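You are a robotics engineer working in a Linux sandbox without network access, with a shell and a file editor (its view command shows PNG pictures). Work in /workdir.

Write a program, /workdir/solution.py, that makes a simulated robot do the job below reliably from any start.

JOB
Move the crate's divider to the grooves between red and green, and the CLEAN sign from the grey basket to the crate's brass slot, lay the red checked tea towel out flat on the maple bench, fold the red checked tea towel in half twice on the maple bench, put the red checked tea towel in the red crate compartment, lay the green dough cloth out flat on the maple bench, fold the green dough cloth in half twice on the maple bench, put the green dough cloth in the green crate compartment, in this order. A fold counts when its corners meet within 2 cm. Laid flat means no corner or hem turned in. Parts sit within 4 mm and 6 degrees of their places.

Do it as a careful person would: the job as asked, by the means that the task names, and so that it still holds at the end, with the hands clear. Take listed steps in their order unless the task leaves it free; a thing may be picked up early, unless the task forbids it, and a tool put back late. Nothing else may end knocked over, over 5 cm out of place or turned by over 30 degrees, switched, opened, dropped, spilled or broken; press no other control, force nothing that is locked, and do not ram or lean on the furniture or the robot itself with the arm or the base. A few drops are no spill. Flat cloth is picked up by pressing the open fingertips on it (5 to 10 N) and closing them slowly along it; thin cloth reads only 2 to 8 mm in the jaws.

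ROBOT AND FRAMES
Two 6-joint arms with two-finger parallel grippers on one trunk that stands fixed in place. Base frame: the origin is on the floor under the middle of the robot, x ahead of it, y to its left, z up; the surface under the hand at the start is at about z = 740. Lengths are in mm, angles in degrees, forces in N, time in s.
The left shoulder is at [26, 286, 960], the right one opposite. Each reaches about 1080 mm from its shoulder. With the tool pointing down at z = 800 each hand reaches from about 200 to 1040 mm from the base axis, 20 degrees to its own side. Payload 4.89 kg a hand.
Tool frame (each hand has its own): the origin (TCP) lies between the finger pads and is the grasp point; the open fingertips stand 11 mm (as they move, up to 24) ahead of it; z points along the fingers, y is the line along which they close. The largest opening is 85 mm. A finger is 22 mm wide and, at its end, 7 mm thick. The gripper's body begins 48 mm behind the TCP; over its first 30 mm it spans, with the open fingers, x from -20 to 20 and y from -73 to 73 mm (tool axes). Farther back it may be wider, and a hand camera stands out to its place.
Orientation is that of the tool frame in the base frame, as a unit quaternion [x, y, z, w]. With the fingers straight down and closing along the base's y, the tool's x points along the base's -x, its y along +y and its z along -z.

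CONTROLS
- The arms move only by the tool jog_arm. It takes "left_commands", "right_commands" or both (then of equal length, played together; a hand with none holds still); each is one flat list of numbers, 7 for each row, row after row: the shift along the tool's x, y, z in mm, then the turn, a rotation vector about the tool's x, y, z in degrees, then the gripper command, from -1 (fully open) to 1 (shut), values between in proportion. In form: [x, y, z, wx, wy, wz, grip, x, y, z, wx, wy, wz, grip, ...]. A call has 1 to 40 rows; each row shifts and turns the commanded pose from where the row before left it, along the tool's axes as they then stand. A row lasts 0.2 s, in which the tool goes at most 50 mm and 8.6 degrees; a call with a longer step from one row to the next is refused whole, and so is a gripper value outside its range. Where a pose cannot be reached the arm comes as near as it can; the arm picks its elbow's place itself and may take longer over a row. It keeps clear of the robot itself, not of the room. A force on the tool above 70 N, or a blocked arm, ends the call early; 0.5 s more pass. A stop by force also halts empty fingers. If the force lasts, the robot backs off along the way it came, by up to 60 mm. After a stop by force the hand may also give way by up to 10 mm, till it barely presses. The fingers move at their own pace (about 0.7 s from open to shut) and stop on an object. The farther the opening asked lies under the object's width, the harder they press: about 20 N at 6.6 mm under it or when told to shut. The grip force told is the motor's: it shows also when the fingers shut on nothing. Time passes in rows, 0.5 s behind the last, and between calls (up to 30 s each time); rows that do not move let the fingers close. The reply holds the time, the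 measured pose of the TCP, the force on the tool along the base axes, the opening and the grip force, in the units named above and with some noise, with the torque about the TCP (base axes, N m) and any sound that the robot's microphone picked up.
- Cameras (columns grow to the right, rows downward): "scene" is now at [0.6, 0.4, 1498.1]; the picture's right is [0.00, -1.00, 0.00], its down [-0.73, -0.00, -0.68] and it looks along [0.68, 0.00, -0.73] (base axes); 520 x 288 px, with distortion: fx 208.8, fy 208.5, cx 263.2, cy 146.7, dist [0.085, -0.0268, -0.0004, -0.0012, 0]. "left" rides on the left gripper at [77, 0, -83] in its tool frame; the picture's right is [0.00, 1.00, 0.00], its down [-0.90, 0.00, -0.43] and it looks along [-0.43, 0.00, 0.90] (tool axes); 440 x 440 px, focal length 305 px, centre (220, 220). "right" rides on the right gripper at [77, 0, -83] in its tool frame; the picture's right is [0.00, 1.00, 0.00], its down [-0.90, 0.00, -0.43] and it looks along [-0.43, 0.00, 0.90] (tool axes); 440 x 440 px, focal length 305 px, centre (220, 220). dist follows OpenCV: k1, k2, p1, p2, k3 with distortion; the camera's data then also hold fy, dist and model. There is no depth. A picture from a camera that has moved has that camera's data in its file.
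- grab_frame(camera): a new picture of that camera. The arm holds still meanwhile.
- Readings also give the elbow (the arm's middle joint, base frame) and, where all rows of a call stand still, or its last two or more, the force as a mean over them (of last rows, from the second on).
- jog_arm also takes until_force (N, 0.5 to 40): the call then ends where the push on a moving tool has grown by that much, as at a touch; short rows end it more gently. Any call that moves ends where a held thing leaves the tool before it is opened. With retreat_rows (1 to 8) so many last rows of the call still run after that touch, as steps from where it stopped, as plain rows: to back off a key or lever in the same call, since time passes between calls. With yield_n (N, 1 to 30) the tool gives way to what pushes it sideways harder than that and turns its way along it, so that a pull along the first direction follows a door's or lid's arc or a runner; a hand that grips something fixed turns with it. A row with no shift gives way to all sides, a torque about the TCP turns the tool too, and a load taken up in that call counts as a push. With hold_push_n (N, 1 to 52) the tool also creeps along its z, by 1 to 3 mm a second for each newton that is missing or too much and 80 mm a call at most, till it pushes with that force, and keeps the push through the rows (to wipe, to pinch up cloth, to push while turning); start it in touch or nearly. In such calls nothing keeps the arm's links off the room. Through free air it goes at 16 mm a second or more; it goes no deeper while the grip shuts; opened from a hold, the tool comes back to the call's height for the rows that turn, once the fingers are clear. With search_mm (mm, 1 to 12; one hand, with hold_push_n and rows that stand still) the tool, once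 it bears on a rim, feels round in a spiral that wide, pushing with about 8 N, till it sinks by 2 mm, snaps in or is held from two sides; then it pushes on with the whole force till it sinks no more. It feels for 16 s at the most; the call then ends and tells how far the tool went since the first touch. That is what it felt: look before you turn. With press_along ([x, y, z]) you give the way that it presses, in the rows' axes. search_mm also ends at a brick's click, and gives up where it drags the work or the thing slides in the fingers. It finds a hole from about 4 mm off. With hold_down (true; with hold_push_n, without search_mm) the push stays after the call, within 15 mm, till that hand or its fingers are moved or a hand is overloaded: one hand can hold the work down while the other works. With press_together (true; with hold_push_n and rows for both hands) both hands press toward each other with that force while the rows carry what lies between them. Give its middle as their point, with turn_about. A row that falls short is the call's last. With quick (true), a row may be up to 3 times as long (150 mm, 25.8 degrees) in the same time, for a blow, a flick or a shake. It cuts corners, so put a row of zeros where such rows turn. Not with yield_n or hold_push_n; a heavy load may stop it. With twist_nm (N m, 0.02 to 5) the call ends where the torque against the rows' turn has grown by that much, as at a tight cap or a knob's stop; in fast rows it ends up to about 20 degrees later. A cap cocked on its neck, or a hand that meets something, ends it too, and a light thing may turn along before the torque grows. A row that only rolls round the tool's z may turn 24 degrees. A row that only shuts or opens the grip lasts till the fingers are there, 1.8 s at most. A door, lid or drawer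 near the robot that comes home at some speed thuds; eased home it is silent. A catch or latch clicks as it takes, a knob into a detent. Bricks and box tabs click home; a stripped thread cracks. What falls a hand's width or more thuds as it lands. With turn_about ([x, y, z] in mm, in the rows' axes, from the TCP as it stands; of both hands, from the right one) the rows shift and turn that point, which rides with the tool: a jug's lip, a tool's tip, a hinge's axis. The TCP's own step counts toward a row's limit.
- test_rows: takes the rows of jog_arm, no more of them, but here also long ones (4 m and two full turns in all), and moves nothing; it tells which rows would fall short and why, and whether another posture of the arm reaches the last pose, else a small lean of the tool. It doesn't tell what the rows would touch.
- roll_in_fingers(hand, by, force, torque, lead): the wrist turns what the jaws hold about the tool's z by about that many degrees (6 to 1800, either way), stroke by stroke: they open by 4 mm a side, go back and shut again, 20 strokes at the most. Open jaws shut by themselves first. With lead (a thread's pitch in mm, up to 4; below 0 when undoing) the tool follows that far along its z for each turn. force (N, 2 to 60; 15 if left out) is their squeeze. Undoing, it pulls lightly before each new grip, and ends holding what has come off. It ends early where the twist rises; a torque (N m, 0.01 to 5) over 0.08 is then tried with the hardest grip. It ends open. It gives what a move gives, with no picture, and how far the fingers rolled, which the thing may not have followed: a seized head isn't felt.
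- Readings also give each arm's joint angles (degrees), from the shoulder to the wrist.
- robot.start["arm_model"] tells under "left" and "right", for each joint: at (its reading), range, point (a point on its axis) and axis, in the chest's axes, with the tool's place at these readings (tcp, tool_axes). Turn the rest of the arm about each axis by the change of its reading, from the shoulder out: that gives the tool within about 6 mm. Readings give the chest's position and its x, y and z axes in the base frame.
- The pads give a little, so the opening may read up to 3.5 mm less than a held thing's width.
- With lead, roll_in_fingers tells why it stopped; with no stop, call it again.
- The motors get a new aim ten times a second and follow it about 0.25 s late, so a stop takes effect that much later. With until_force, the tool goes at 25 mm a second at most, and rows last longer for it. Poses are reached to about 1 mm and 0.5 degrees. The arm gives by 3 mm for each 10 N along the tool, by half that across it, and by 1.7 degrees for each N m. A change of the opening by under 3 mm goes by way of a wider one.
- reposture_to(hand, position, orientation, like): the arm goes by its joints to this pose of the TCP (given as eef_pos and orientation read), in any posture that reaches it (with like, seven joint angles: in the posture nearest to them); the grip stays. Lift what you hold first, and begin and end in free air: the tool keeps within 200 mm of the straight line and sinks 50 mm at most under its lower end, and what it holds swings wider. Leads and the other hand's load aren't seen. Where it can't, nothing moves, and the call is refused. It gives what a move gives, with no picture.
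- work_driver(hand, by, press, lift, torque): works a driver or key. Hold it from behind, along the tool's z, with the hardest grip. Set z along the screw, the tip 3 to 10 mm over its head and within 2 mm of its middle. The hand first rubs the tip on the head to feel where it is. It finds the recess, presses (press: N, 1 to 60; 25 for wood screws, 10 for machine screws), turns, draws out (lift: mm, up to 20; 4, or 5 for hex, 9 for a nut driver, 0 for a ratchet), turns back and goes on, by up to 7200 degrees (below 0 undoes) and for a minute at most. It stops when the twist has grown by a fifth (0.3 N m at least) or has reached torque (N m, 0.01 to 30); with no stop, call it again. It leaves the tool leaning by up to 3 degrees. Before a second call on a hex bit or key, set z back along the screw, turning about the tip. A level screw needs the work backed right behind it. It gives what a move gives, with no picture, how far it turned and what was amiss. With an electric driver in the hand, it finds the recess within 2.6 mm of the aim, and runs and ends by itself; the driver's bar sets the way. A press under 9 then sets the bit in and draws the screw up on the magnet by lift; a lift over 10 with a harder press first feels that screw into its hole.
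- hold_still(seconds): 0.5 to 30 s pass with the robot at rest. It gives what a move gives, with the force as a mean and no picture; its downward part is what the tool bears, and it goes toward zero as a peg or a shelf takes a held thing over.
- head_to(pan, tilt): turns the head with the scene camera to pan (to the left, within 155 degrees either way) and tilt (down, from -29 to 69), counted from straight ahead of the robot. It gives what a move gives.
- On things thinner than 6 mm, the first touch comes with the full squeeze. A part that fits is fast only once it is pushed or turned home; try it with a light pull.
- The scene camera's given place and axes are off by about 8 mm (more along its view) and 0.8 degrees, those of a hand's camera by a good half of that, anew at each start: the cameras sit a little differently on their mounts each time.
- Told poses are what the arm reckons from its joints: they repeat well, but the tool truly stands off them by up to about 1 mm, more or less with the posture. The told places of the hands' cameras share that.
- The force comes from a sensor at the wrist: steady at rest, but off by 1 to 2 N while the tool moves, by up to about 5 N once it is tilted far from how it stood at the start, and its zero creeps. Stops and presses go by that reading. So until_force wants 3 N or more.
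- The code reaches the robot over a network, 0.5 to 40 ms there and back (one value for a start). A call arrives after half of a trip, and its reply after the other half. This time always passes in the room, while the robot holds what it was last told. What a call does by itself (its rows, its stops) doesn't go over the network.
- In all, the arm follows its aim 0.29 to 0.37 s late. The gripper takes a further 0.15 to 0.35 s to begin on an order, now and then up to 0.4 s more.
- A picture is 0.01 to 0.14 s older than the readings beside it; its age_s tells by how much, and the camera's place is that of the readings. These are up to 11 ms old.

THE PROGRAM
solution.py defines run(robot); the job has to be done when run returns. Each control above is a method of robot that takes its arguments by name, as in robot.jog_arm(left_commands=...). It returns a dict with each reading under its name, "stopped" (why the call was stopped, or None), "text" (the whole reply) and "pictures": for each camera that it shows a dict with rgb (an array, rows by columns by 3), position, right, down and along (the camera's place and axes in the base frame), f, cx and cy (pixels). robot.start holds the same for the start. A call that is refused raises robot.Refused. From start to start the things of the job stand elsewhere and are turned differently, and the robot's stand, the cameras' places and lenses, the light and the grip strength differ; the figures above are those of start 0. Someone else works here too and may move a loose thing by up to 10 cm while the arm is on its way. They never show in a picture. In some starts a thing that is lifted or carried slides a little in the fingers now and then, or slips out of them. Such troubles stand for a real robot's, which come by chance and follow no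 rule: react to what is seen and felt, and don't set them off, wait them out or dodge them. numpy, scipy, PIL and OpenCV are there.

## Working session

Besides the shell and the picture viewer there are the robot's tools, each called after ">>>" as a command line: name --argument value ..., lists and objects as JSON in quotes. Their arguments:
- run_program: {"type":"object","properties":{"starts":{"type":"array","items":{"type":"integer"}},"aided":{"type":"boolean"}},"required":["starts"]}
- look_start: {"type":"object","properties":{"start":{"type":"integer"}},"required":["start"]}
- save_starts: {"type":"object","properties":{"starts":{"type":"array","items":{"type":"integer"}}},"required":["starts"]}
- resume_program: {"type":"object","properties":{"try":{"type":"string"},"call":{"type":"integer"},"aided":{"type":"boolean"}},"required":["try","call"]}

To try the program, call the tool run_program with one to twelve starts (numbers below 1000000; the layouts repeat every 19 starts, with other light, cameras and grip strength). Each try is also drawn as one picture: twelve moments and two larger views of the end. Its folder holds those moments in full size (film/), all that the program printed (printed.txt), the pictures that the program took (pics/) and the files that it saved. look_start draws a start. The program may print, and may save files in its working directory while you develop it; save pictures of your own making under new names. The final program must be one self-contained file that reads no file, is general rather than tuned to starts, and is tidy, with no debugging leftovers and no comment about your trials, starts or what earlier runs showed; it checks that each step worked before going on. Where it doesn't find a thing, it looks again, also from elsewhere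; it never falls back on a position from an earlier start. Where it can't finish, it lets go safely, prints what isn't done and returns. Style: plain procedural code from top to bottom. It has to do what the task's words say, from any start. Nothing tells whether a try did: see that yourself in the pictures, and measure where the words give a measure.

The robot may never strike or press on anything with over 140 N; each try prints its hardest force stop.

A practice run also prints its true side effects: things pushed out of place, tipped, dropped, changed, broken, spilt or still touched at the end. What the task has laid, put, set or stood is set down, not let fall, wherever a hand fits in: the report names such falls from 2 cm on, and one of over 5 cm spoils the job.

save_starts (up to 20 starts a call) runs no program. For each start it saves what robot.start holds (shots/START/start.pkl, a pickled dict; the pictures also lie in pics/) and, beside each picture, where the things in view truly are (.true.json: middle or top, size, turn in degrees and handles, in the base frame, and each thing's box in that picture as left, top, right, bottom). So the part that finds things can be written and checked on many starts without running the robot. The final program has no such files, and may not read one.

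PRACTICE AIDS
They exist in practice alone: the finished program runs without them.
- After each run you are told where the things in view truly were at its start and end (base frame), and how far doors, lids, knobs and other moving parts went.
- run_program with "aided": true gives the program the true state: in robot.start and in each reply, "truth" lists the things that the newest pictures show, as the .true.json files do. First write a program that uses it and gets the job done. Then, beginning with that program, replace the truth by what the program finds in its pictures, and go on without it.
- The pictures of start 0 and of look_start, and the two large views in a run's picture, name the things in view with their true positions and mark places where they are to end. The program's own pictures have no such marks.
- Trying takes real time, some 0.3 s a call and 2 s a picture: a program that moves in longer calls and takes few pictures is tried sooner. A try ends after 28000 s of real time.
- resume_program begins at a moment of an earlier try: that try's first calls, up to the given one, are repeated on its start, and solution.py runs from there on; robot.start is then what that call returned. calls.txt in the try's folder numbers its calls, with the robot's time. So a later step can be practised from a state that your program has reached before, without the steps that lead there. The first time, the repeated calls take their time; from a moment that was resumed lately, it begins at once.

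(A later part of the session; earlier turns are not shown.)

```bash
cd /workdir && cat src/g_flat.py src/h_fold.py src/i_main.py
```

```text
# ---------------------------------------------------------------- laying a cloth out flat

def make_room():
    """Slide the crate to the right and the basket to the left, so that a cloth can be spread between them."""
    near, right = state["bench"]
    x, y = max(near + 230, 560), 380.0
    while spare("right", at((x + 45, y - 90), BASKET_RIM + TIPS), tool(90)) < 5:
        y -= 10
    aside = max(right + 135, min(-440, y - 750))
    slide("crate", np.array([max(near + 255, 580), aside, 180 * round(state["crate"][2] / 180)]))
    slide("basket", np.array([x, max(y, aside + 735), 180]))
    state["work"] = state["cloth"] = np.array([max(near + 200, 590), (state["crate"][1] + state["basket"][1]) / 2 + 6])


def measure_edge():
    """Look closely at the bench's near edge."""
    for distance in (260, 320, 380):
        middle = (state["bench"][0] + 5, state["work"][1])
        near = near_edge_in(look("right", at(middle, BENCH), distance, -bearing("right", middle)), middle)
        if near is not None:
            state["bench"][0] = near
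            return
    raise RuntimeError("the bench's edge cannot be seen")


def basket_grips(picture, cloth):
    """Grips on the two corners of a cloth that lie toward the basket's middle, or None."""
    basket = state["basket"]
    spots = grid((0, 0), 200, 0, CELL)[..., :2]
    rgb = sample(picture, np.dstack([world(basket, spots), np.full(spots.shape[:2], FLOOR + 12)]))
    own, other = (dyed_like(rgb, each) & within(spots, BASKET_HALF - 8)
                  for each in (cloth, TOWEL if cloth is DOUGH_CLOTH else DOUGH_CLOTH))
    if own.sum() * CELL ** 2 < 1500:
        return None
    body = shrunk(grown(own, 30), 30 - cloth["border"])
    fit_for = (cv2.blur(body.astype(np.float32), (13, 33)) > 0.85) & within(spots, BASKET_HALF - (57, 27))
    if other.sum() * CELL ** 2 > 1500:
        fit_for &= ~grown(other, 45)
    if not fit_for.any():
        return None
    inward = -np.sign(spots[own][:, 0].mean())
    points = [world(basket, spots[fit_for][(spots[fit_for] @ (0.5 * inward, side)).argmax()]) for side in (-1, 1)]
    grips = {hand: (point, reaching(hand, at(point, BASKET_RIM), tool(yaw), yaw))
             for hand, point, yaw in zip(HANDS, points, (basket[2] + 90, basket[2] - 90))}
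    return grips if points[0][1] - points[1][1] > 140 else {"left": grips["left"]}


def inside_corner(outline, corner, along, inward):
    """Place for a pinch at a corner; well away from its tip where it lies askew, since a pinch leaves a crease."""
    around = (outline[np.linalg.norm(outline - corner, axis=1) < 50] - corner) @ np.array([along, inward]).T
    aside, depth = (18, 30) if np.abs(around).min(axis=1).max() < 19 else (44, 40)
    return on_cloth(outline, corner + aside * along + depth * inward, inward)


def edge_grips(outline, cloth, lay):
    """Grips on the two corners of the outline's best edge, or else on one corner, and the heading in which they face."""
    corners, middle, options = corners_of(outline), outline.mean(axis=0), []
    for first, second in zip(corners, np.roll(corners, -1, axis=0)):
        along = unit(second - first)
        facing = heading(along) - 90
        points = [inside_corner(outline, corner, side * along, across(along)) for corner, side in ((first, 1), (second, -1))]
        if gap(*points) > (120 if abs(along[1]) > 0.75 else 240):
            blunt = sum(abs(angle_at(outline, corner, 30) - 95) for corner in (first, second))
            score = 40 * way(facing) @ way(lay) - blunt - 0.5 * abs(gap(first, second) - cloth["size"][0])
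            options.append((score, pair(*points), facing))
    tip = corners[np.linalg.norm(corners - middle, axis=1).argmax()]
    inward = unit(middle - tip)
    lone = {"right": (on_cloth(outline, tip + 35 * inward, inward), tool(heading(inward) % 180 - 90))}
    return max(options + [(-1e3, lone, heading(-inward))], key=lambda option: option[0])[1:]


def on_cloth(outline, point, closing):
    """The place nearest to a point at which both open fingertips stand on the cloth."""
    spots = grid(point, 60, 0, 4)[..., :2].reshape(-1, 2)
    for spot in spots[np.argsort(np.linalg.norm(spots - point, axis=1))]:
        if all(cv2.pointPolygonTest(outline.astype(np.float32), tuple(spot + side * 13 * closing), True) > 9 for side in (1, -1)):
            return spot
    return point


def lay_out(grips, cloth, facing):
    """Lift a cloth by an edge, draw that edge taut, drag the cloth down on the bench and smooth the edge out."""
    length, drop = np.array(cloth["size"]) - 30
    line = grips["left"][0] - grips["right"][0] if len(grips) == 2 else way(facing % 180 + 90) * length
    spin = (180 - heading(line)) % 180 - 90
    lay = 180 * (abs(wrap(facing + spin)) > 90)
    goal = moved(grips, state["work"], spin)
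    follow([over(grips, lay, 0, 0.45 * drop + 50),
            over(moved(grips, 0.6 * middle_of(grips) + 0.4 * state["work"], spin / 2), lay, 0, drop + 60),
            over(goal, lay, -100, drop + 50)], 180, rest=3)
    slack = length - np.linalg.norm(line)
    if slack > 20 and holds(grips):
        step = over(moved(goal, state["work"], 0, slack), lay, -100, drop + 50)
        move({hand: [step[hand]] for hand in grips}, speed=15, until_force=3.5)
        span = gap(*(pose(hand)[0] + pose(hand)[1][:, 2] * TIPS for hand in HANDS))
        goal = moved(goal, state["work"], 0, span - np.linalg.norm(line) - 10)
    end = drop / 2 - 75
    follow([over(goal, lay, *step) for step in ((end - drop, drop + 30), (end - drop + 10, drop - 14), (end - 30, 44, -9),
                                                (end + 3, 24, -9), (end, 7, -9))], 150)
    if holds(grips):
        gather(goal, 60, 5, 9, {hand: way(lay) * 80 + unit(point - middle_of(goal)) * 12 for hand, (point, _) in goal.items()})
    else:
        set_jaws({hand: 60 for hand in grips}, rest=0)
    state["cloth"] = state["work"]
    return lay


def fetch(cloth):
    """Take a cloth from the basket to the bench."""
    for _ in range(4):
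        travel({"right": parked("right")})
        grips = basket_grips(find("basket"), cloth)
        if grips is None or pinch(grips, 42, FLOOR + 3):
            break
    if grips is not None:
        lay_out(grips, cloth, 180)


def lay_flat(cloth):
    """Lay a cloth out by one edge after the other until it lies flat. Gives its corners."""
    lay = 180
    for _ in range(10):
        outline = see(cloth, 500)
        if outline is None:
            fetch(cloth)
        elif lies_flat(outline, cloth):
            return corners_of(outline)
        else:
            grips, facing = edge_grips(outline, cloth, lay + 180)
            lay = lay_out(grips, cloth, facing) if pinch(grips, 46) else facing
    raise RuntimeError(f"the {cloth['name']} does not lie flat")


# ---------------------------------------------------------------- folding

JUT = 26.0
SCOOP = 30.0


def is_folded(corners, cloth, folds):
    """Whether corners have the sides that the cloth has after one or two exact folds."""
    if corners is None:
        return False
    excess = sides_of(corners) - np.array(cloth["size"][::-1] * 2) / ((folds, 2) * 2)
    return bool((np.abs(excess) < 25).all())


def corners_seen(cloth):
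    outline = see(cloth, 400)
    return None if outline is None else corners_of(outline)


def fold_once(cloth, corners):
    """Pinch up the flat cloth's middle line, let the halves hang side by side and drag them down together."""
    near, far = (corners[0] + corners[3]) / 2, (corners[1] + corners[2]) / 2
    along = unit(far - near)
    grips = {hand: (point, turn(UP * -cloth["skew"]) @ facing)
             for hand, (point, facing) in pair(near + along * 14, far - along * 14).items()}
    if not pinch(grips, 40):
        return None
    drop = cloth["size"][0] / 2
    goal, start = moved(grips, state["work"] + (0, 105), -heading(along)), -drop - 85
    follow([over(grips, 90, 0, 0.6 * drop), over(goal, 90, start + drop / 2, drop + 10), over(goal, 90, start, drop + 5)],
           150, rest=2)
    follow([over(goal, 90, start + ahead, z) for ahead, z in
            ((25, drop - 30), (70, drop - 80), (80, drop - 45), (drop + 20, 30), (drop + 40, 14), (drop + 85, 12))], 130)
    set_jaws({hand: 45 for hand in grips}, rest=0)
    state["cloth"] = state["work"]
    return corners_seen(cloth)


def jut_out(cloth, corners, side):
    """Slide a folded cloth under the fingertips until one of its sides juts over the near edge. Gives its corners."""
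    near = state["bench"][0]
    for _ in range(4):
        first, second, middle = corners[side], corners[side - 3], corners.mean(axis=0)
        along = unit(second - first)
        depth = 21 + max(JUT, near - min(first[0], second[0]))
        spot = (first + second) / 2 + across(along) * depth
        grips, spin = {"right": (spot, tool(heading(along) + 90))}, wrap(-90 - heading(along))
        state["cloth"] = (near - JUT + depth, state["work"][1]) - turn(UP * spin)[:2, :2] @ (spot - middle)
        settle_on(grips, OPEN, BENCH + 6)
        press(grips, 7)
        path = []
        for part in np.linspace(0, 1, 13)[1:]:
            twist = turn(UP * spin * part)
            place = middle + (state["cloth"] - middle) * part + twist[:2, :2] @ (spot - middle)
            path.append((at(place, pose("right")[0][2]), twist @ grips["right"][1], None))
        move({"right": path}, speed=100, hold_push_n=7)
        corners, side = corners_seen(cloth), 3
        if corners is None or (np.abs(near - JUT - corners[[0, 3], 0]) < 8).all():
            return corners
    return None


def clamp(grips):
    """Scoop up all layers that jut over the bench's edge and shut on them. Tells whether they are held."""
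    travel({hand: step[:2] for hand, step in over(grips, 0, -18, 30, 22).items()}, 56)
    follow([over(grips, 0, ahead, z, SCOOP, width) for ahead, z, width in
            ((-10, 6, 56), (3, -8, 56), (4, -7, 48), (4, -3, 40), (3, 1, 32), (2, 5, 22), (1, 7, 12), (0, 7, 0))], 80, rest=1)
    if holds(grips):
        return True
    follow([over(grips, 0, 2 - z / 3, z, SCOOP - z / 3, 45) for z in (4, 3, 4, 40)], 80)
    return False


def lay_down(grips, lay, height, lean):
    """Open leaning fingers a little and draw them off the clamped hem, so that it tips over flat."""
    back = way(90 - lean)
    follow([over(grips, lay, step * back[0], height + step * back[1], -lean, 16) for step in (1, 3, 5, 7)]
           + [over(grips, lay, lean * 0.8, height + 22, -lean), over(grips, lay, lean * 1.2, height + 80, -lean)], 70)


def turn_over(cloth, corners, grips):
    """Turn the clamped near corners over onto the far ones, and look where these lie before setting down."""
    ends = {"right": (0, 1, -45), "left": (3, 2, 45)}
    targets = {hand: corners[far] for hand, (_, far, _) in ends.items()}

    def aim():
        right, left = (targets[hand] + (grips[hand][0] - corners[near]) * (-1, 1) - (cloth["short"], 0)
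                       for hand, (near, _, _) in ends.items())
        span = gap(grips["right"][0], grips["left"][0])
        return {"right": (right, grips["right"][1]), "left": (right + unit(left - right) * span, grips["left"][1])}

    def arch(twelfths):
        height = 0.375 * gap(middle_of(grips), middle_of(aim()))
        follow([over(between(grips, aim(), (1 - np.cos(np.pi * part)) / 2), 0, 0, 7 + 4 * part + height * np.sin(np.pi * part),
                     SCOOP - (SCOOP + 45) * part) for part in np.array(twelfths) / 12], 100, rest=2)

    arch(range(1, 11))
    for hand, (_, _, diagonal) in ends.items():
        targets[hand] = corner_near(photo(hand), cloth, targets[hand], diagonal)
    note(cloth, targets, corners)
    arch((11, 12))
    lay_down(aim(), 0, 11, 45)
    state["cloth"] = middle_of(aim()) - (45, 0)


def fold_again(cloth, corners):
    """Take the halved cloth by its near end and fold it away from the robot."""
    near = state["bench"][0]
    for _ in range(3):
        corners = jut_out(cloth, corners, 3)
        if not is_folded(corners, cloth, 1):
            break
        grips = pair(np.array([near, corners[0][1] + 16]), np.array([near, corners[3][1] - 15]))
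        if clamp(grips):
            turn_over(cloth, corners, grips)
            return corners_seen(cloth)
    return None


# ---------------------------------------------------------------- stowing

def carry(cloth, grips, aside):
    """Lift the clamped packet, draw it over the crate's wall and lay it down in its compartment."""
    crate, side, length = state["crate"], cloth["side"], cloth["size"][0] / 2
    lay, drop, end = (crate[2] + 90) % 180 - 180, length - JUT, length / 2 - JUT - 7
    goal = moved(grips, world(crate, (side * (CRATE_ENDS[side] + 3) / 2, 0)) + way(lay + 90) * aside, lay + 180)
    hanging, beside = moved(grips, middle_of(grips) + (0.85 * drop, 0)), moved(goal, middle_of(goal) - way(lay) * 170)
    follow([over(grips, 0, ahead * drop, z * drop, lean) for ahead, z, lean in ((0.1, 0.3, 28), (0.35, 0.68, 15), (0.7, 0.95, 5))]
           + [over(between(hanging, beside, part), 0, 0, drop + 35) for part in (0, 0.5, 1)], 120, rest=3)
    follow([over(goal, lay, *step) for step in ((-100, drop + 25, -5), (end - 0.55 * drop, 0.75 * drop + 15, -12),
                                                (end - 30, 50, -20), (end - 8, 24, -20), (end, 17, -20))], 100, rest=1)
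    lay_down(moved(goal, middle_of(goal) + way(lay) * end), lay, 17, 20)


def stow(cloth, corners):
    """Turn the packet's open side over the bench's edge, clamp it near its corners and carry it to the crate."""
    for side in (0, 3, 3):
        corners = jut_out(cloth, corners, side)
        if corners is None:
            return False
        find("crate")
        grips = {"right": (np.array([state["bench"][0], corners[0][1] + K['inset']]), tool(-90))}
        if clamp(grips):
            carry(cloth, grips, gap(corners[0], corners[3]) / 2 - K['inset'])
            state["filled"].append(cloth["side"])
            look("right", at(state["crate"], 765), 400)
            return True
    return False


# ---------------------------------------------------------------- the job

def put_away(cloth):
    """Lay a cloth out flat, fold it twice and stow it; begin anew where a step comes out badly."""
    fetch(cloth)
    for _ in range(2):
        corners = fold_once(cloth, lay_flat(cloth))
        if is_folded(corners, cloth, 1):
            corners = fold_again(cloth, corners)
            if is_folded(corners, cloth, 2) and stow(cloth, corners):
                return
    raise RuntimeError(f"the {cloth['name']} does not come out folded")


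def put_back():
    for name in THINGS:
        travel({hand: parked(hand) for hand in HANDS}, OPEN)
        find(name)
        slide(name, state["homes"][name])
```

```bash
cd /workdir && cat src/c_find.py src/d_crate.py
```

```text
# ---------------------------------------------------------------- finding the bench, the crate and the basket
# A place is (x, y, heading). The crate's lies between the middle grooves and points to the green end;
# the basket's lies in its middle and points to the sign's pocket.

FLOOR, CRATE_RIM, BASKET_RIM = 746.0, 790.0, 795.0
RED, GREEN = -1, 1
CRATE_ENDS = {RED: 200.0, GREEN: 176.0}
CRATE_SIDE = 122.0
CRATE_WALL = 7.0
BASKET_HALF = np.array([192.3, 117.5])
STRIP, END_GROOVES = 10.0, -174.0
SLOT, POCKET = 188.5, 199.2
DIVIDER_HALF, DIVIDER_TOP, SIGN_TOP = 120.5, 812.0, 816.0
GREENNESS, REDNESS, WARMTH = np.array([-1, 1, 0]), np.array([1, -2, 1]), np.array([1, 0, -1])


def hue(rgb, kind):
    """How strongly each pixel has a kind of colour, whatever its brightness."""
    return (rgb @ kind.astype(np.float32)) / (rgb.sum(axis=-1, dtype=np.float32) + 30)


def is_green(rgb):
    return (hue(rgb, GREENNESS) > 0.035) & (rgb[..., 1] > 1.08 * rgb[..., 2])


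def is_red(rgb):
    return (hue(rgb, REDNESS) > 0.16) & (rgb[..., 2] > 0.4 * rgb[..., 1])


def is_wood(rgb):
    plain = (hue(rgb, GREENNESS) < -0.02) & (hue(rgb, REDNESS) < 0.06) & (rgb[..., 0] > 50)
    return plain & (hue(rgb, WARMTH) > 0.55 * np.median(hue(rgb, WARMTH)[plain] if plain.any() else 1))


def within(points, half):
    return (np.abs(points) < half).all(axis=-1)


def search(picture, middle, reach, z, angles, layers, stencils):
    """Place at which stencils best match layers of the picture seen from above, and the share that matches."""
    table = grid(middle, reach + 270, z, 6)
    seen = [layer.astype(np.float32) for layer in layers(sample(picture, table))]
    best = (-np.inf, None)
    for angle in angles:
        shapes = [shape.astype(np.float32) for shape in
                  stencils(local(np.array([0, 0, angle]), grid((0, 0), 270, z, 6)[..., :2]))]
        score = sum(cv2.matchTemplate(layer, shape, cv2.TM_CCORR) for layer, shape in zip(seen, shapes))
        row, column = np.unravel_index(score.argmax(), score.shape)
        share = score.max() / sum(shape.clip(0).sum() for shape in shapes)
        if share > best[0]:
            best = (share, at(table[row + 45, column + 45], angle))
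    return best[1], best[0]


def crate_stencils(points):
    inside = np.array([CRATE_ENDS[GREEN], CRATE_SIDE])
    return [2.0 * (within(points, inside) & (side * points[..., 0] > 0)) - within(points, inside + 35)
            for side in (GREEN, RED)]


def basket_stencils(points):
    return [1.0 * within(points, BASKET_HALF + 22) - 2.0 * within(points, BASKET_HALF) + 0.9 * within(points, BASKET_HALF - 25)]


def crate_edges(eye):
    """Rows (u, v, z, outward u, outward v, colour) on the outlines of the painted floors, as seen from a place."""
    width = CRATE_SIDE
    rows = []
    for side, length in CRATE_ENDS.items():
        for v in np.arange(-108, 109, 6):
            if state["divider"] is None or side * state["divider"] < 50:
                rows.append((side * length, v, FLOOR if side * eye[0] < length else CRATE_RIM, side, 0, side))
            if state["divider"] == END_GROOVES or side * eye[0] > 25:
                rows.append((side * STRIP, v, FLOOR, -side, 0, side))
        for u, wall in itertools.product(np.arange(24, 150, 5), (1, -1)):
            rows.append((side * u, wall * width, FLOOR if wall * eye[1] < width else CRATE_RIM, 0, wall, side))
    return np.array([row for row in rows if row[5] == GREEN or not state["filled"]], float)


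def basket_edges(eye):
    """Rows like those of the crate, on the outline of the basket's rim against the bench."""
    length, width = BASKET_HALF
    rows = []
    for side in (1, -1):
        if side * eye[1] < width + 20:
            rows += [(u, side * width, BASKET_RIM, 0, side, 0) for u in np.arange(-160, 161, 8)]
        if side * eye[0] < length + 20:
            rows += [(side * length, v, BASKET_RIM, side, 0, 0) for v in np.arange(-88, 89, 4) if side < 0 or abs(v) > 44]
    return np.array(rows, float)


def trace(picture, place, edges, span):
    """Those edges that show within a span of where a place puts them, and their pixels."""
    steps = np.linspace(-span - 4, span + 4, 81)
    lines = world(place, edges[:, None, :2] + edges[:, None, 3:5] * steps[:, None])
    lines = np.dstack([lines, np.repeat(edges[:, 2:3], len(steps), axis=1)])
    rgb = sample(picture, lines, picture["rgb"].astype(np.float32))
    colour = edges[:, 5:]
    light = rgb.sum(axis=-1).mean(axis=1, keepdims=True) + 30
    value = np.select([colour > 0, colour < 0], [rgb @ GREENNESS / light, rgb @ REDNESS / light], -hue(rgb, WARMTH))
    pitch = steps[1] - steps[0]
    fall = -ndimage.gaussian_filter1d(value, 1.5 / pitch, order=1, mode="nearest") / pitch
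    peak = fall[:, 1:-1].argmax(axis=1) + 1
    before, top, after = (fall[np.arange(len(edges)), peak + k] for k in (-1, 0, 1))
    offset = steps[peak] + pitch * np.clip((after - before) / (4 * top - 2 * before - 2 * after + 1e-9), -1, 1)
    good = (top > 0.012) & (np.abs(offset) < span) & (rgb.max(axis=-1).min(axis=1) > 5)
    found = np.column_stack([world(place, edges[:, :2] + edges[:, 3:5] * offset[:, None]), edges[:, 2]])
    return edges[good], project(picture, found[good])


def fit(pictures, place, outline, remount=False):
    """Refine a place, and on request the mounting of the camera, so that an outline matches the pictures."""
    def misses(values, traces):
        error = values[3:] if remount else np.zeros(6)
        parts = [error / [15, 15, 15, 1.5, 1.5, 1.5] * span / 3, (values[:3] - place) / 200]
        for picture, (edges, pixels) in zip(pictures, traces):
            if len(edges):
                points = local(values[:3], on_level(remounted(picture, error), pixels, edges[:, 2:3]))
                parts.append(((points - edges[:, :2]) * edges[:, 3:5]).sum(axis=1))
        return np.concatenate(parts)

    values = np.concatenate([place, np.zeros(6 * remount)])
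    for span in (24, 14, 6, 3):
        seen = [remounted(picture, values[3:]) if remount else picture for picture in pictures]
        models = [outline(local(values[:3], picture["position"][:2])) for picture in seen]
        traces = [trace(picture, values[:3], edges, span) for picture, edges in zip(seen, models)]
        values = optimize.least_squares(misses, values, args=(traces,), loss="cauchy", f_scale=span / 5).x
    shown = sum(within(project(picture, np.column_stack([world(values[:3], edges[:, :2]), edges[:, 2]])) - 220, 215).sum()
                for picture, edges in zip(seen, models))
    share = (np.abs(misses(values, traces)[9:]) < 2.5).sum() / max(shown, 80)
    return values[:3], values[3:], share


def crate_in(picture, middle, reach):
    """Rough place of the crate in a picture, or None."""
    place, share = search(picture, middle, reach, FLOOR + 8, range(0, 360, 5),
                          lambda rgb: (is_green(rgb), is_red(rgb)), crate_stencils)
    return place if share > 0.3 else None


def basket_in(picture, middle, reach):
    """Rough place of the basket in a picture, or None."""
    place, share = search(picture, middle, reach, BASKET_RIM - 10, range(90, 270, 4),
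                          lambda rgb: (is_wood(rgb),), basket_stencils)
    return place if share > 0.15 else None


def bench_in(picture, crate):
    """x of the bench's near edge and y of its right edge, or None."""
    table = grid((750, -100), 900, BENCH, 5)
    rgb = sample(picture, table)
    wood = is_wood(rgb) & (rgb[..., 0] > 0.62 * np.median(rgb[130:170, 170:230, 0]))
    wood |= within(local(crate, table[..., :2]), (215, 140))
    stencil = np.full((56, 136), -2.0, np.float32)
    stencil[16:, 16:] = 1
    score = cv2.matchTemplate(wood.astype(np.float32), stencil, cv2.TM_CCORR)[:140, :150]
    row, column = np.unravel_index(score.argmax(), score.shape)
    return table[row + 16, column + 16, :2] if score.max() > 0.25 * (stencil > 0).sum() else None


def near_edge_in(picture, middle):
    """x of the bench's near edge round about a place, or None."""
    table = grid(middle, 45, BENCH, 0.5)
    light = ndimage.gaussian_filter1d(np.median(sample(picture, table)[..., 0], axis=1), 3, order=1)
    return table[light.argmax(), 0, 0] if light.max() > 3 else None


def divider_in(picture, crate):
    """In which grooves the divider stands, as u along the crate, or None."""
    def band(us, z, half):
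        return sample(picture, np.array([[at(world(crate, (u, v)), z) for v in np.linspace(-half, half, 19)] for u in us]))

    if not is_red(band([END_GROOVES - 8, END_GROOVES - 14], FLOOR, 90)).mean() > 0.4:
        return END_GROOVES
    plate, strip = band([0], CRATE_RIM, 100), band([-STRIP + 3, STRIP - 3], FLOOR, 100)
    floors = is_red(band([-30, -50], FLOOR, 90)).mean() + is_green(band([30, 50], FLOOR, 90)).mean()
    return 0 if floors > 1.6 and np.median(plate[..., 1]) < 0.9 * np.median(strip[..., 1], axis=1).max() else None


THINGS = {"crate": ("right", crate_in, crate_edges), "basket": ("left", basket_in, basket_edges)}


def overview():
    """Rough places of the bench's corner, the crate and the basket, from the head's camera."""
    for pan, aside in ((None, 400), (0, 330), (-20, 450), (20, 450)):
        travel({hand: (at((600, side * aside), 1200), tool()) for hand, side in zip(HANDS, (1, -1))}, OPEN, rest=1)
        if pan is not None:
            state["robot"].head_to(pan=pan, tilt=48)
        picture = photo("scene")
        found = {"crate": crate_in(picture, (750, -100), 500), "basket": basket_in(picture, (650, 330), 330)}
        found["bench"] = None if found["crate"] is None else bench_in(picture, found["crate"])
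        if all(place is not None for place in found.values()):
            return found
    raise RuntimeError("the " + " and the ".join(name for name in found if found[name] is None) + " cannot be seen")


def survey():
    """Find the bench, the crate and the basket, and learn from them how the hands' cameras sit."""
    for extra in (0, 60, 120):
        rough = overview()
        state["divider"] = END_GROOVES
        pictures = {name: [] for name in THINGS}
        for yaw, distance, aside in ((-70, 510, 0), (0, 340, 100), (0, 340, -100), (70, 450, 0)):
            travel({hand: viewpoint(hand, at(rough[name][:2] + (aside, 0), 765), distance + extra, yaw)
                    for name, (hand, _, _) in THINGS.items()}, rest=2)
            for name, (hand, _, _) in THINGS.items():
                state["mounts"][hand] = np.zeros(6)
                pictures[name].append(photo(hand))
        shares = []
        for name, (hand, finder, outline) in THINGS.items():
            place = finder(pictures[name][0], rough[name], 130)
            state[name], state["mounts"][hand], share = fit(
                pictures[name], rough[name] if place is None else place, outline, remount=True)
            shares.append(share)
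        if min(shares) > 0.8:
            state["bench"] = rough["bench"] + (state["crate"] - rough["crate"])[:2]
            state["homes"] = {name: state[name] for name in THINGS}
            return
    raise RuntimeError("the crate and the basket cannot be measured")


def find(name):
    """Look for the crate or the basket from above and note its place. Gives the picture."""
    hand, finder, outline = THINGS[name]
    middle = state[name]
    for yaw, distance in ((0, 440), (50, 520), (-50, 500), (0, 480)):
        picture = look(hand, at(middle, 765), distance, yaw)
        place = finder(picture, middle, 150)
        if place is not None:
            place, _, share = fit([picture], place, outline)
            if share > 0.4 and gap(place[:2], middle[:2]) < 60:
                state[name] = place
                return picture
        middle = overview()[name] if place is None else place
    raise RuntimeError(f"the {name} cannot be found")


# ---------------------------------------------------------------- making room, the divider and the sign

def lower(hand, z, push=6.0):
    """Lower a hand to a height, or until it touches something. Gives the height that it reached."""
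    move({hand: [(at(pose(hand)[0], z), None, None)]}, speed=25, until_force=push)
    return pose(hand)[0][2]


def rise(hand, z=CLEAR, width=None):
    move({hand: [(at(pose(hand)[0], z), None, width)]}, speed=140)


def take(hand, position, orientation, width, clearance):
    """Come down over a thin upright plate and shut on it. Tells whether it is held."""
    travel({hand: (position + UP * clearance, orientation)}, width, rest=2)
    if lower(hand, position[2]) < position[2] + 3:
        set_jaws({hand: 0}, rest=0)
        if 1 < opening(hand) < 11:
            return True
        set_jaws({hand: width}, rest=0)
    rise(hand)
    return False


def slide(name, goal):
    """Slide the crate or the basket over the bench to a place, holding it by a long wall."""
    hand = THINGS[name][0]
    side, rim, spots = {"crate": (CRATE_SIDE + CRATE_WALL / 2, CRATE_RIM, (-130, -85, -38, 38, 85, 130)),
                        "basket": (BASKET_HALF[1] - 2, BASKET_RIM, (0, 60, 120))}[name]
    for attempt in range(6):
        change = at(goal[:2] - state[name][:2], wrap(goal[2] - state[name][2]))
        if np.linalg.norm(change[:2]) < 15 + 5 * attempt and abs(change[2]) < 6 + 3 * attempt:
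            return
        change[2] += np.clip(change[2], -5, 5) * min(attempt, 1)
        count = int(max(np.linalg.norm(change[:2]) / 22, abs(change[2]) / 6)) + 1
        places = [state[name] + change * part for part in np.linspace(0, 1, count + 1)]
        plans = []
        for u, v, flip in itertools.product(spots, (side, -side), (0, 180)):
            path = [(at(world(place, (u, v)), rim + 6), tool(place[2] + flip), None) for place in places]
            ease = min(spare(hand, position + UP * 80, orientation) for position, orientation, _ in path)
            plans.append((min(ease, 30) * 10 - abs(u) - abs(wrap(places[0][2] + flip)) / 4 - abs(path[0][0][1]) / 9, path))
        path = max(plans, key=lambda plan: plan[0])[1]
        if take(hand, *path[0][:2], 26, 24):
            move({hand: path[1:]}, speed=130)
            set_jaws({hand: 26}, rest=0)
            state[name] = np.array(goal, float)
        find(name)
    raise RuntimeError(f"the {name} cannot be moved")


def upright(xy, z, yaws):
    """Of some headings for the right hand's camera, that with which the arm stands best at a place."""
    return max(yaws, key=lambda yaw: spare("right", at(xy, z), tool(yaw)) - abs(wrap(yaw)) / 100)


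def hover(u, flip, z):
    """Hold the right hand over the crate and find the crate from there."""
    for _ in range(3):
        crate = state["crate"]
        travel({"right": (at(world(crate, (u, 0)), z), tool(crate[2] + flip))}, rest=3)
        place, _, share = fit([photo("right")], crate, crate_edges)
        if share > 0.25:
            state["crate"] = place
            return
        travel({"right": viewpoint("right", at(crate, 765), 520)}, rest=2)
        picture = photo("right")
        place = crate_in(picture, crate, 150)
        if place is not None:
            state["crate"] = fit([picture], place, crate_edges)[0]
    raise RuntimeError("the crate cannot be found")


def ease_divider_in(flip, grip):
    """Work the held divider into the grooves, first one lower corner and then the other. Tells whether it went down."""
    crate = state["crate"]

    def held(u, v, z, tilt, yaw):
        twist = turn(UP * yaw) @ turn(at(way(crate[2]) * -tilt, 0))
        corner = at(world(crate, (u, DIVIDER_HALF + v)), CRATE_RIM + z)
        return corner + twist @ at(way(crate[2] - 90) * DIVIDER_HALF, grip - FLOOR), twist @ tool(crate[2] + flip), None

    sway = [1, -1] * 3 + [0]
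    first = [held(5 * side, -2.5, z, 4.5, 0) for side, z in zip(sway, np.linspace(-2, -10, 7))]
    shove = [held(0, 4.5, -11, 4.5, 0), held(0, 3.2, -11, 4.5, 0)]
    second = [held(0, 3.2, -11, tilt, 1.3 * side) for side, tilt in zip(sway, np.linspace(2.2, 0, 7))]
    move({"right": [held(0, -2.5, 12, 4.5, 0)]}, speed=100)
    stopped = move({"right": first + shove + second}, speed=20, until_force=10)
    return not stopped and lower("right", grip - 3, 12) < grip + 8


def regrip_divider(flip, grip):
    """Stand the held divider aslant on the crate's floor and take it anew at the right height."""
    travel({"right": (at(world(state["crate"], (-90, 0)), grip + 35), tool(state["crate"][2] + flip + 25))}, height=grip + 90)
    lower("right", grip - 6, 10)
    set_jaws({"right": 13}, rest=0)
    lower("right", grip)
    set_jaws({"right": 0}, rest=0)


def feel_sign_in(grip):
    """Set the held sign down into the brass slot, trying places round about where it meets the rim."""
    crate = state["crate"]
    offsets = sorted(itertools.product((0, 1.4, -1.4, 2.8), (0, 2, -2, 4, -4, 6, -6)), key=lambda o: np.hypot(1.8 * o[0], o[1]))
    for offset in offsets:
        move({"right": [(at(pose("right")[0], grip + 56), None, None),
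                        (at(world(crate, np.add((SLOT, 0), offset)), grip + 56), tool(crate[2] - 90), None)]}, 100, rest=1)
        if opening("right") < 1:
            break
        if lower("right", grip - 2, 7) < grip + 22:
            return True
    return False


def height_of(spot, yaw, top):
    """Press lightly on an upright plate with shut fingers. Gives the height of what they met."""
    rise("right", pose("right")[0][2] + 45)
    move({"right": [(at(spot, pose("right")[0][2] - 1), tool(yaw), 0)]}, rest=3)
    z = lower("right", top + TIPS - 5, 5) - TIPS
    rise("right")
    return z


def move_divider():
    grip = DIVIDER_TOP - 12
    for _ in range(4):
        u = state["divider"] = divider_in(find("crate"), state["crate"])
        crate = state["crate"]
        flip = upright(crate, grip, (crate[2] + 90, crate[2] - 90)) - crate[2]
        if u is not None and take("right", at(world(crate, (u, 0)), grip), tool(crate[2] + flip), 22, 42):
            move({"right": [(pose("right")[0] + UP * 55, None, None)]}, speed=60)
            state["divider"] = None
            for _ in range(4):
                hover(0, flip, grip + 125)
                if opening("right") < 2 or ease_divider_in(flip, grip):
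                    break
                regrip_divider(flip, grip)
            set_jaws({"right": 22}, rest=0)
            state["divider"] = 0
            if abs(height_of(pose("right")[0], state["crate"][2] + flip, DIVIDER_TOP) - DIVIDER_TOP) < 3:
                return
    raise RuntimeError("the divider does not go into the grooves")


def sign_in(picture, basket):
    """Middle of the sign's top edge, or None."""
    table = np.array([[at(world(basket, (POCKET + u, v)), SIGN_TOP) for v in np.arange(-45, 45.1, 0.25)]
                      for u in np.arange(-8, 8.1, 0.25)])
    pale = sample(picture, table).min(axis=-1).astype(np.float32)
    stencil = np.pad(np.ones((17, 241), np.float32), ((10, 10), (24, 24)))
    score = cv2.matchTemplate(pale, stencil, cv2.TM_CCOEFF_NORMED)
    row, column = np.unravel_index(score.argmax(), score.shape)
    return table[row + 18, column + 144, :2] if score.max() > 0.5 else None


def move_sign():
    grip = BASKET_RIM + TIPS + 3
    for _ in range(4):
        goal = state["basket"].copy()
        while spare("right", at(world(goal, (POCKET, 0)) + (0, 40), grip + 110), tool(90)) < 10:
            goal[1] -= 20
        slide("basket", goal)
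        basket, crate = state["basket"], state["crate"]
        travel({"left": (at((640, 450), 1280), tool()),
                "right": (at(world(basket, (POCKET, 0)) + (0, 25), grip + 85), tool(basket[2] - 90))}, OPEN, rest=2)
        spot = sign_in(photo("right"), basket)
        if spot is not None and take("right", at(spot, grip), tool(basket[2] - 90), 24, 25):
            move({"right": [(pose("right")[0] + UP * 55, None, None)]}, speed=60)
            hover(SLOT, -90, grip + 120)
            feel_sign_in(grip)
            set_jaws({"right": 22}, rest=0)
            if abs(height_of(pose("right")[0], state["crate"][2] - 90, SIGN_TOP) - SIGN_TOP) < 3:
                return
        travel({"right": parked("right")})
        find("basket")
    raise RuntimeError("the sign does not go into the slot")
```

```bash
cd /workdir && cat exp/e28.py exp/c4.py exp/dbg.py mk.sh pk.py who.py sees.py mkr.py; ls runs | tail -12
```

```text
@guarded
def run(robot):
    robot=dwake(robot); D['verbose']=False; k=seed(); watch(); spy('ease_divider_in','feel_sign_in','height_of','take')
    K.update(inset=[24,45][k%2]); TOWEL['skew']=[7,14][k//2%2]; print('##',K,TOWEL['skew'])
    survey(); make_room(); move_divider(); move_sign(); make_room(); measure_edge()
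    put_away(TOWEL); put_away(DOUGH_CLOTH); put_back()
    travel({hand: parked(hand) for hand in HANDS}, OPEN)
K={'inset':45}
def C(cloth): return np.array(T(cloth['name'])['own_corners'])
def spread(cloth):
    c=C(cloth); return round(max(gap(a,b) for a in c for b in c))
def seed(): return int(abs(sum(state['robot'].start['left_eef_pos'])*10))
def v3(v): return '(%d,%d,%d)'%tuple(np.round(v))
def head(tag,cloth): return '== %s %s #%d t=%.0f'%(tag,cloth['name'][:3],D['calls'],state['reply']['clock'])
def order(cloth):
    c=C(cloth); i=np.argsort(c[:,0]); n=sorted(i[:2],key=lambda k:c[k,1]); f=sorted(i[2:],key=lambda k:c[k,1])
    state['order']=[int(k) for k in (f[0],f[1],n[1],n[0])]
def layers(cloth):
    c=C(cloth)[state['order']]; return 'far%s near%s tb%s'%(v3(c[1]-c[0]),v3(c[2]-c[3]),v3((c[3]+c[2]-c[0]-c[1])/2))
def tr(tag,cloth,cam='right'):
    snap(cam); print('==   ',tag,'#%d'%D['calls'],*[v3(c-(0,0,740)) for c in C(cloth)[state['order']]],'S',spread(cloth),[opening(h) for h in HANDS])
def sd(r): return r is not None and ' '.join('%d'%x for x in sides_of(r))
def watch():
    def after(name,g):
        f=globals()[name]
        def w(*a,**k):
            r=f(*a,**k)
            try:
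                if D['truth']: g(r,*a)
                elif name not in('see','lifts'): print('== %s #%d t=%.0f'%(name,D['calls'],state['reply']['clock']),sd(r) if isinstance(r,np.ndarray) else r)
            except Exception as e: print('## watch',name,repr(e))
            return r
        globals()[name]=w
    def seen(o,cloth,dist):
        if dist==500 and o is not None: D.setdefault('lays',[]).append('%d/%d%s'%(T(cloth['name'])['lies_open']*100,T(cloth['name'])['top_z']-740,D.pop('op',''))); order(cloth)
    after('see',seen)
    after('lifts',lambda r,g,*a:D.update(op=D.get('op','')+('' if r else 'x')))
    after('lay_flat',lambda r,c:print(head('flat',c),*D.pop('lays')))
    after('fold_once',lambda r,c,q:print(head('F1',c),sd(r),layers(c).split(' tb')[0]))
    after('jut_out',lambda r,c,q,s:print('  J',D['calls'],r.round().tolist(),layers(c),spread(c)))
    after('clamp',lambda r,g:print('  CL' if r else '== CLAMP FAILED',D['calls'],[opening(h) for h in g]))
    after('fold_again',lambda r,c,q:print(head('F2',c),sd(r),layers(c),'S',spread(c)))
    after('stow',lambda r,c,q:print(head('ST',c),layers(c),'S',spread(c),'top',T(c['name'])['top_z']))
    for n in ('move_divider','move_sign','measure_edge','put_back'): after(n,lambda r,n=n:print('  --',n,D['calls'],state['reply']['clock'],state['bench']))
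def note(cloth,t,q):
    if D['truth']: c=C(cloth)[state['order']]; print('  AIM',D['calls'],t['right']-q[1],t['left']-q[2],'true-seen',c[:2,:2].mean(0)-t['right'])
def trace_all(cloth):
    f=follow
    def g(steps,speed,**k):
        n=K.get('every',99)
        for i in range(0,len(steps),n):
            f(steps[i:i+n],speed,**k); snap('right'); p,R=pose('right'); c=(C(cloth)[state['order']]-p-R[:,2]*24)@R
            print('   ',sys._getframe(1).f_code.co_name,D['calls'],layers(cloth),'| tool',*[v3(x) for x in c if abs(x[2])<70 and abs(x[1])<70],opening('right'))
    globals()['follow']=g

# ---- development aids
import time, pickle, os, sys
ARM_MODEL={'left': {'at': [14.47, 18.26, 0.0, 79.54, 97.82, 89.97, 14.44], 'range': [[-170.0, 170.0], [-95.0, 112.0], [0.0, 0.0], [2.0, 164.0], [-66.0, 273.0], [-170.0, 170.0], [-175.0, 175.0]], 'point': [[60.0, 420.0, 0.0], [25.5, 286.4, 0.0], [25.5, 286.4, 0.0], [187.2, 380.0, 403.6], [563.2, 282.9, 350.4], [531.5, 160.0, 350.4], [628.4, 134.9, 250.5]], 'axis': [[0.0, 0.0, -1.0], [0.2498, 0.9683, 0.0], [0.0, 0.0, 0.0], [0.2498, 0.9683, 0.0], [-0.2498, -0.9683, 0.0], [0.9683, -0.2498, 0.0005], [-0.0003, 0.0007, 1.0]], 'slides': [False, False, False, False, False, False, False], 'tcp': [628.4, 134.8, 108.4], 'tool_axes': [[-1.0, 0.0005, -0.0003], [0.0005, 1.0, -0.0007], [0.0003, -0.0007, -1.0]]}, 'right': {'at': [-4.58, -6.0, 0.0, 110.67, 104.7, 89.98, -4.6], 'range': [[-170.0, 170.0], [-95.0, 112.0], [0.0, 0.0], [2.0, 164.0], [-66.0, 273.0], [-170.0, 170.0], [-175.0, 175.0]], 'point': [[60.0, -420.0, 0.0], [71.0, -282.4, 0.0], [71.0, -282.4, 0.0], [16.3, -409.5, 422.7], [394.3, -439.8, 323.4], [404.4, -313.2, 323.4], [504.1, -321.1, 223.4]], 'axis': [[0.0, 0.0, 1.0], [0.0798, 0.9968, 0.0], [0.0, 0.0, 0.0], [0.0798, 0.9968, 0.0],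 [-0.0798, -0.9968, 0.0], [-0.9968, 0.0798, -0.0004], [0.0004, 0.0002, -1.0]], 'slides': [False, False, False, False, False, False, False], 'tcp': [504.2, -321.1, 81.4], 'tool_axes': [[-1.0, -0.0004, -0.0004], [-0.0004, 1.0, 0.0002], [0.0004, 0.0002, -1.0]]}}
D={'n':0,'calls':0,'truth':{},'t0':time.time(),'verbose':True}
np.set_printoptions(precision=1,suppress=True,linewidth=200)
class Spy:
    def __init__(s,r):
        s.r=r; s.start=dict(r.start); s.Refused=r.Refused
        s.start.setdefault('arm_model',ARM_MODEL); s.keep(s.start)
        if 'left_eef_pos' not in s.start: s.start.update({k:v for k,v in s.hold_still(seconds=0.5).items() if k!='pictures'})
    def keep(s,o):
        for t in o.get('truth') or []: D['truth'][t['name']]=t
    def __getattr__(s,n):
        def f(**k):
            t0=time.time(); o=getattr(s.r,n)(**k); s.keep(o); D['calls']+=1
            if n=='grab_frame':
                c=k['camera']; p=dict(o['pictures'][c]); p['truth']=o.get('truth'); p['cam']=c
                p['poses']={h:pose(h) for h in HANDS}; p['open']={h:opening(h) for h in HANDS}
                p['state']={a:b for a,b in state.items() if a not in('robot','reply')}
                p['who']=[sys._getframe(i).f_code.co_name for i in (1,2,3)]
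                pickle.dump(p,open('p%03d_%s.pkl'%(D['calls'],c),'wb'))
                if D['verbose']: print('  #%d pic %s'%(D['calls'],c))
            elif n=='jog_arm' and (D['verbose'] or o['stopped'] or any('reach' in a for a in o)):
                hs=[h for h in HANDS if h+'_commands' in k]
                extra={a:b for a,b in o.items() if not a.startswith(('left_','right_','chest','head','left joints','right joints')) and a not in('text','truth','pictures','clock','stopped')}
                print('  #%d jog %dr %.0fs t=%.0f'%(D['calls'],len(k[hs[0]+'_commands'])//7,time.time()-t0,o['clock']),*['%s %s F%s o%s g%s'%(h[0],o[h+'_eef_pos'],o[h+'_wrist_force'],o[h+'_opening'],o[h+'_gripper_force']) for h in hs],(o['stopped'] or '')[:70],[a[:50] for a in extra if not a.startswith('stopped')] or '')
            return o
        return f
def dwake(robot):
    robot=Spy(robot); wake(robot)
    for h in HANDS: state['width'][h]=0.0 if robot.start[h+'_gripper_force']>3 else min(85,robot.start[h+'_opening'])
    return robot
def T(n):
    return [v for k,v in D['truth'].items() if n in k][0]
def snap(c): return state['robot'].grab_frame(camera=c)['pictures'][c]
def tell(n):
    if D['truth']: print('  TRUTH',{k:v for k,v in T(n).items() if k not in('box','corners')})
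def variant():
    return int(np.argmin([gap(p,state['robot'].start['left_eef_pos']) for p in [[628.4, 134.8, 1068.5], [600.3, 233.2, 1030.5], [543.5, 136.8, 1027.5], [630.9, 188.4, 1074.5], [628.2, 204.2, 1002.9], [554.3, 215.7, 988.9], [530.4, 179.8, 995.0], [544.7, 133.7, 1014.6], [544.3, 133.6, 1072.3], [628.3, 208.9, 1020.6], [627.1, 226.9, 1059.6], [540.0, 151.4, 1050.5]]]))
import builtins, json
def print(*a,**k):
    with open('log.txt','a') as f: builtins.print(*a,file=f)
def rec(**k):
    with open('rec.jsonl','a') as f: f.write(json.dumps(k,default=lambda x:np.asarray(x).tolist())+'\n')
def TP(n):
    t=T(n); q=np.array([*t['centre'][:2],t['yaw']-90.]); return at(world(q,({'l':6.5,'b':-6.2}.get(n[0],0),0)),q[2])
def df(a,b): return np.array([*local(b,a[:2]),wrap(a[2]-b[2])])
def spy(*names):
    def short(x):
        if isinstance(x,dict): return 'pic' if 'rgb' in x else '{'+' '.join('%s:%s'%(k,short(v)) for k,v in x.items())[:260]+'}'
        if isinstance(x,np.ndarray): return ' '.join(str(x).split()) if x.size<=8 else 'arr'
        if isinstance(x,(list,tuple)): return '('+' '.join(short(v) for v in x[:6])+')'
        if callable(x): return ''
        return '%.2f'%x if isinstance(x,(float,np.floating)) else str(x)
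    def wrapf(n,f):
        def g(*a,**k):
            r=f(*a,**k); print('> %s #%d t=%.0f'%(n,D['calls'],state['reply']['clock']),short(a)[:110],'->',short(r)); return r
        return g
    for n in names: globals()[n]=wrapf(n,globals()[n])
import traceback
def guarded(f):
    def run(robot):
        try: f(robot)
        except Exception: print('## CRASH',traceback.format_exc()[-900:])
    return run
#!/bin/bash
cd /workdir; cat src/*.py exp/dbg.py exp/c4.py exp/$1.py > solution.py; python3 -m pyflakes solution.py 2>/dev/null | grep undefined; python3 -c "import ast;ast.parse(open('solution.py').read())"
# python3 pk.py RUN tag(F1|F2|ST) cols size [cloth]
exec(open('/workdir/lib.py').read())
import re
ims=[]
for d in dirs(int(sys.argv[1])):
    for l in open(d+'/log.txt'):
        m=re.match(r'== (%s) (%s) #(\d+)'%(sys.argv[2],(sys.argv[5:] or [r'\w+'])[0]),l)
        if not m: continue
        fs=[f for f in sorted(glob.glob(d+'/p*right.pkl')) if int(f[-13:-10])<=int(m[3])]
        p=P(fs[-1]); t=TT(p,{'tea':'towel','dou':'dough'}[m[2]]); p=remounted(p,p['state']['mounts']['right']); r=175 if m[1]=='F1' else 140
        im,px=ortho(p,t['centre'],r,748,2*r/int(sys.argv[4]),0); cv2.putText(im,'%d %s %s'%(num(d),m[1],m[3]),(3,14),0,.5,(0,0,0),1); ims.append(im)
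mont(ims,'/workdir/v/m.png',int(sys.argv[3]),int(sys.argv[4]))
# python3 who.py RUN START names idxexpr cols size
exec(open('/workdir/lib.py').read())
ps=[(f,p) for s in sys.argv[2].split(',') for f in sorted(glob.glob('/workdir/runs/%03d_start%s/p*.pkl'%(int(sys.argv[1]),s))) for p in [P(f)] if set(sys.argv[3].split(','))&set(p['who'])]
ps=eval('ps'+sys.argv[4])
mont([marked(p,.8) for f,p in ps],'/workdir/v/m.png',int(sys.argv[5]),int(sys.argv[6]),[f.split('start')[1][:-4] for f,p in ps])
# python3 sees.py RUN starts(comma) first last cols size
exec(open('/workdir/lib.py').read())
run=int(sys.argv[1]); S=[int(x) for x in sys.argv[2].split(',')] if sys.argv[2]!='all' else None; idx=eval(sys.argv[3]); cols,size=map(int,sys.argv[4:6]); ims=[]
for d in dirs(run):
    if S and num(d) not in S: continue
    ps=[(f,p) for f in sorted(glob.glob(d+'/p*right.pkl')) for p in [P(f)] if 'see' in p['who']]
    for i in idx:
        if i>=len(ps): ims.append(np.zeros((size,size,3),np.uint8)); continue
        f,p=ps[i]; state.update(p['state']); p=remounted(p,state['mounts']['right']); r=(p['position'][2]-740-170)*.75+25
        cs=[(c,o) for c in (TOWEL,DOUGH_CLOTH) for o in [outline_in(p,c,state['cloth'])] if o is not None]
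        m=(cs[0][1].min(0)+cs[0][1].max(0))/2 if cs else state['cloth']
        im,px=ortho(p,m,r,744,2*r/size,0)
        for c,o in cs: cv2.polylines(im,[np.array([px(q) for q in o])],True,(200,0,200),1)
        cv2.putText(im,'%d %s'%(num(d),f.split('/')[-1][:4]),(3,14),0,.5,(0,0,0),1); ims.append(im)
mont(ims,'/workdir/v/m.png',cols,size)
# python3 mkr.py RUN START PIC < body
exec(open('/workdir/lib.py').read())
import base64,subprocess
p=P(glob.glob('/workdir/runs/%03d_start%s/p%03d_*.pkl'%(int(sys.argv[1]),sys.argv[2],int(sys.argv[3])))[0])
def lit(x): return 'np.array(%r)'%x.tolist() if isinstance(x,np.ndarray) else '{'+','.join('%r:%s'%(k,lit(v)) for k,v in x.items())+'}' if isinstance(x,dict) else repr(float(x) if isinstance(x,np.floating) else x)
body=''.join('    '+l for l in sys.stdin)
open('/workdir/exp/r.py','w').write("@guarded\ndef run(robot):\n    robot=dwake(robot); D['verbose']=False; state.update(%s)\n%s"%(lit(p['state']),body))
subprocess.call(['/workdir/mk.sh','r'])
046_start44
047_start44
048_start44
049_start2
050_start57
050_start60
050_start61
050_start62
050_start65
050_start66
050_start69
050_start75
```

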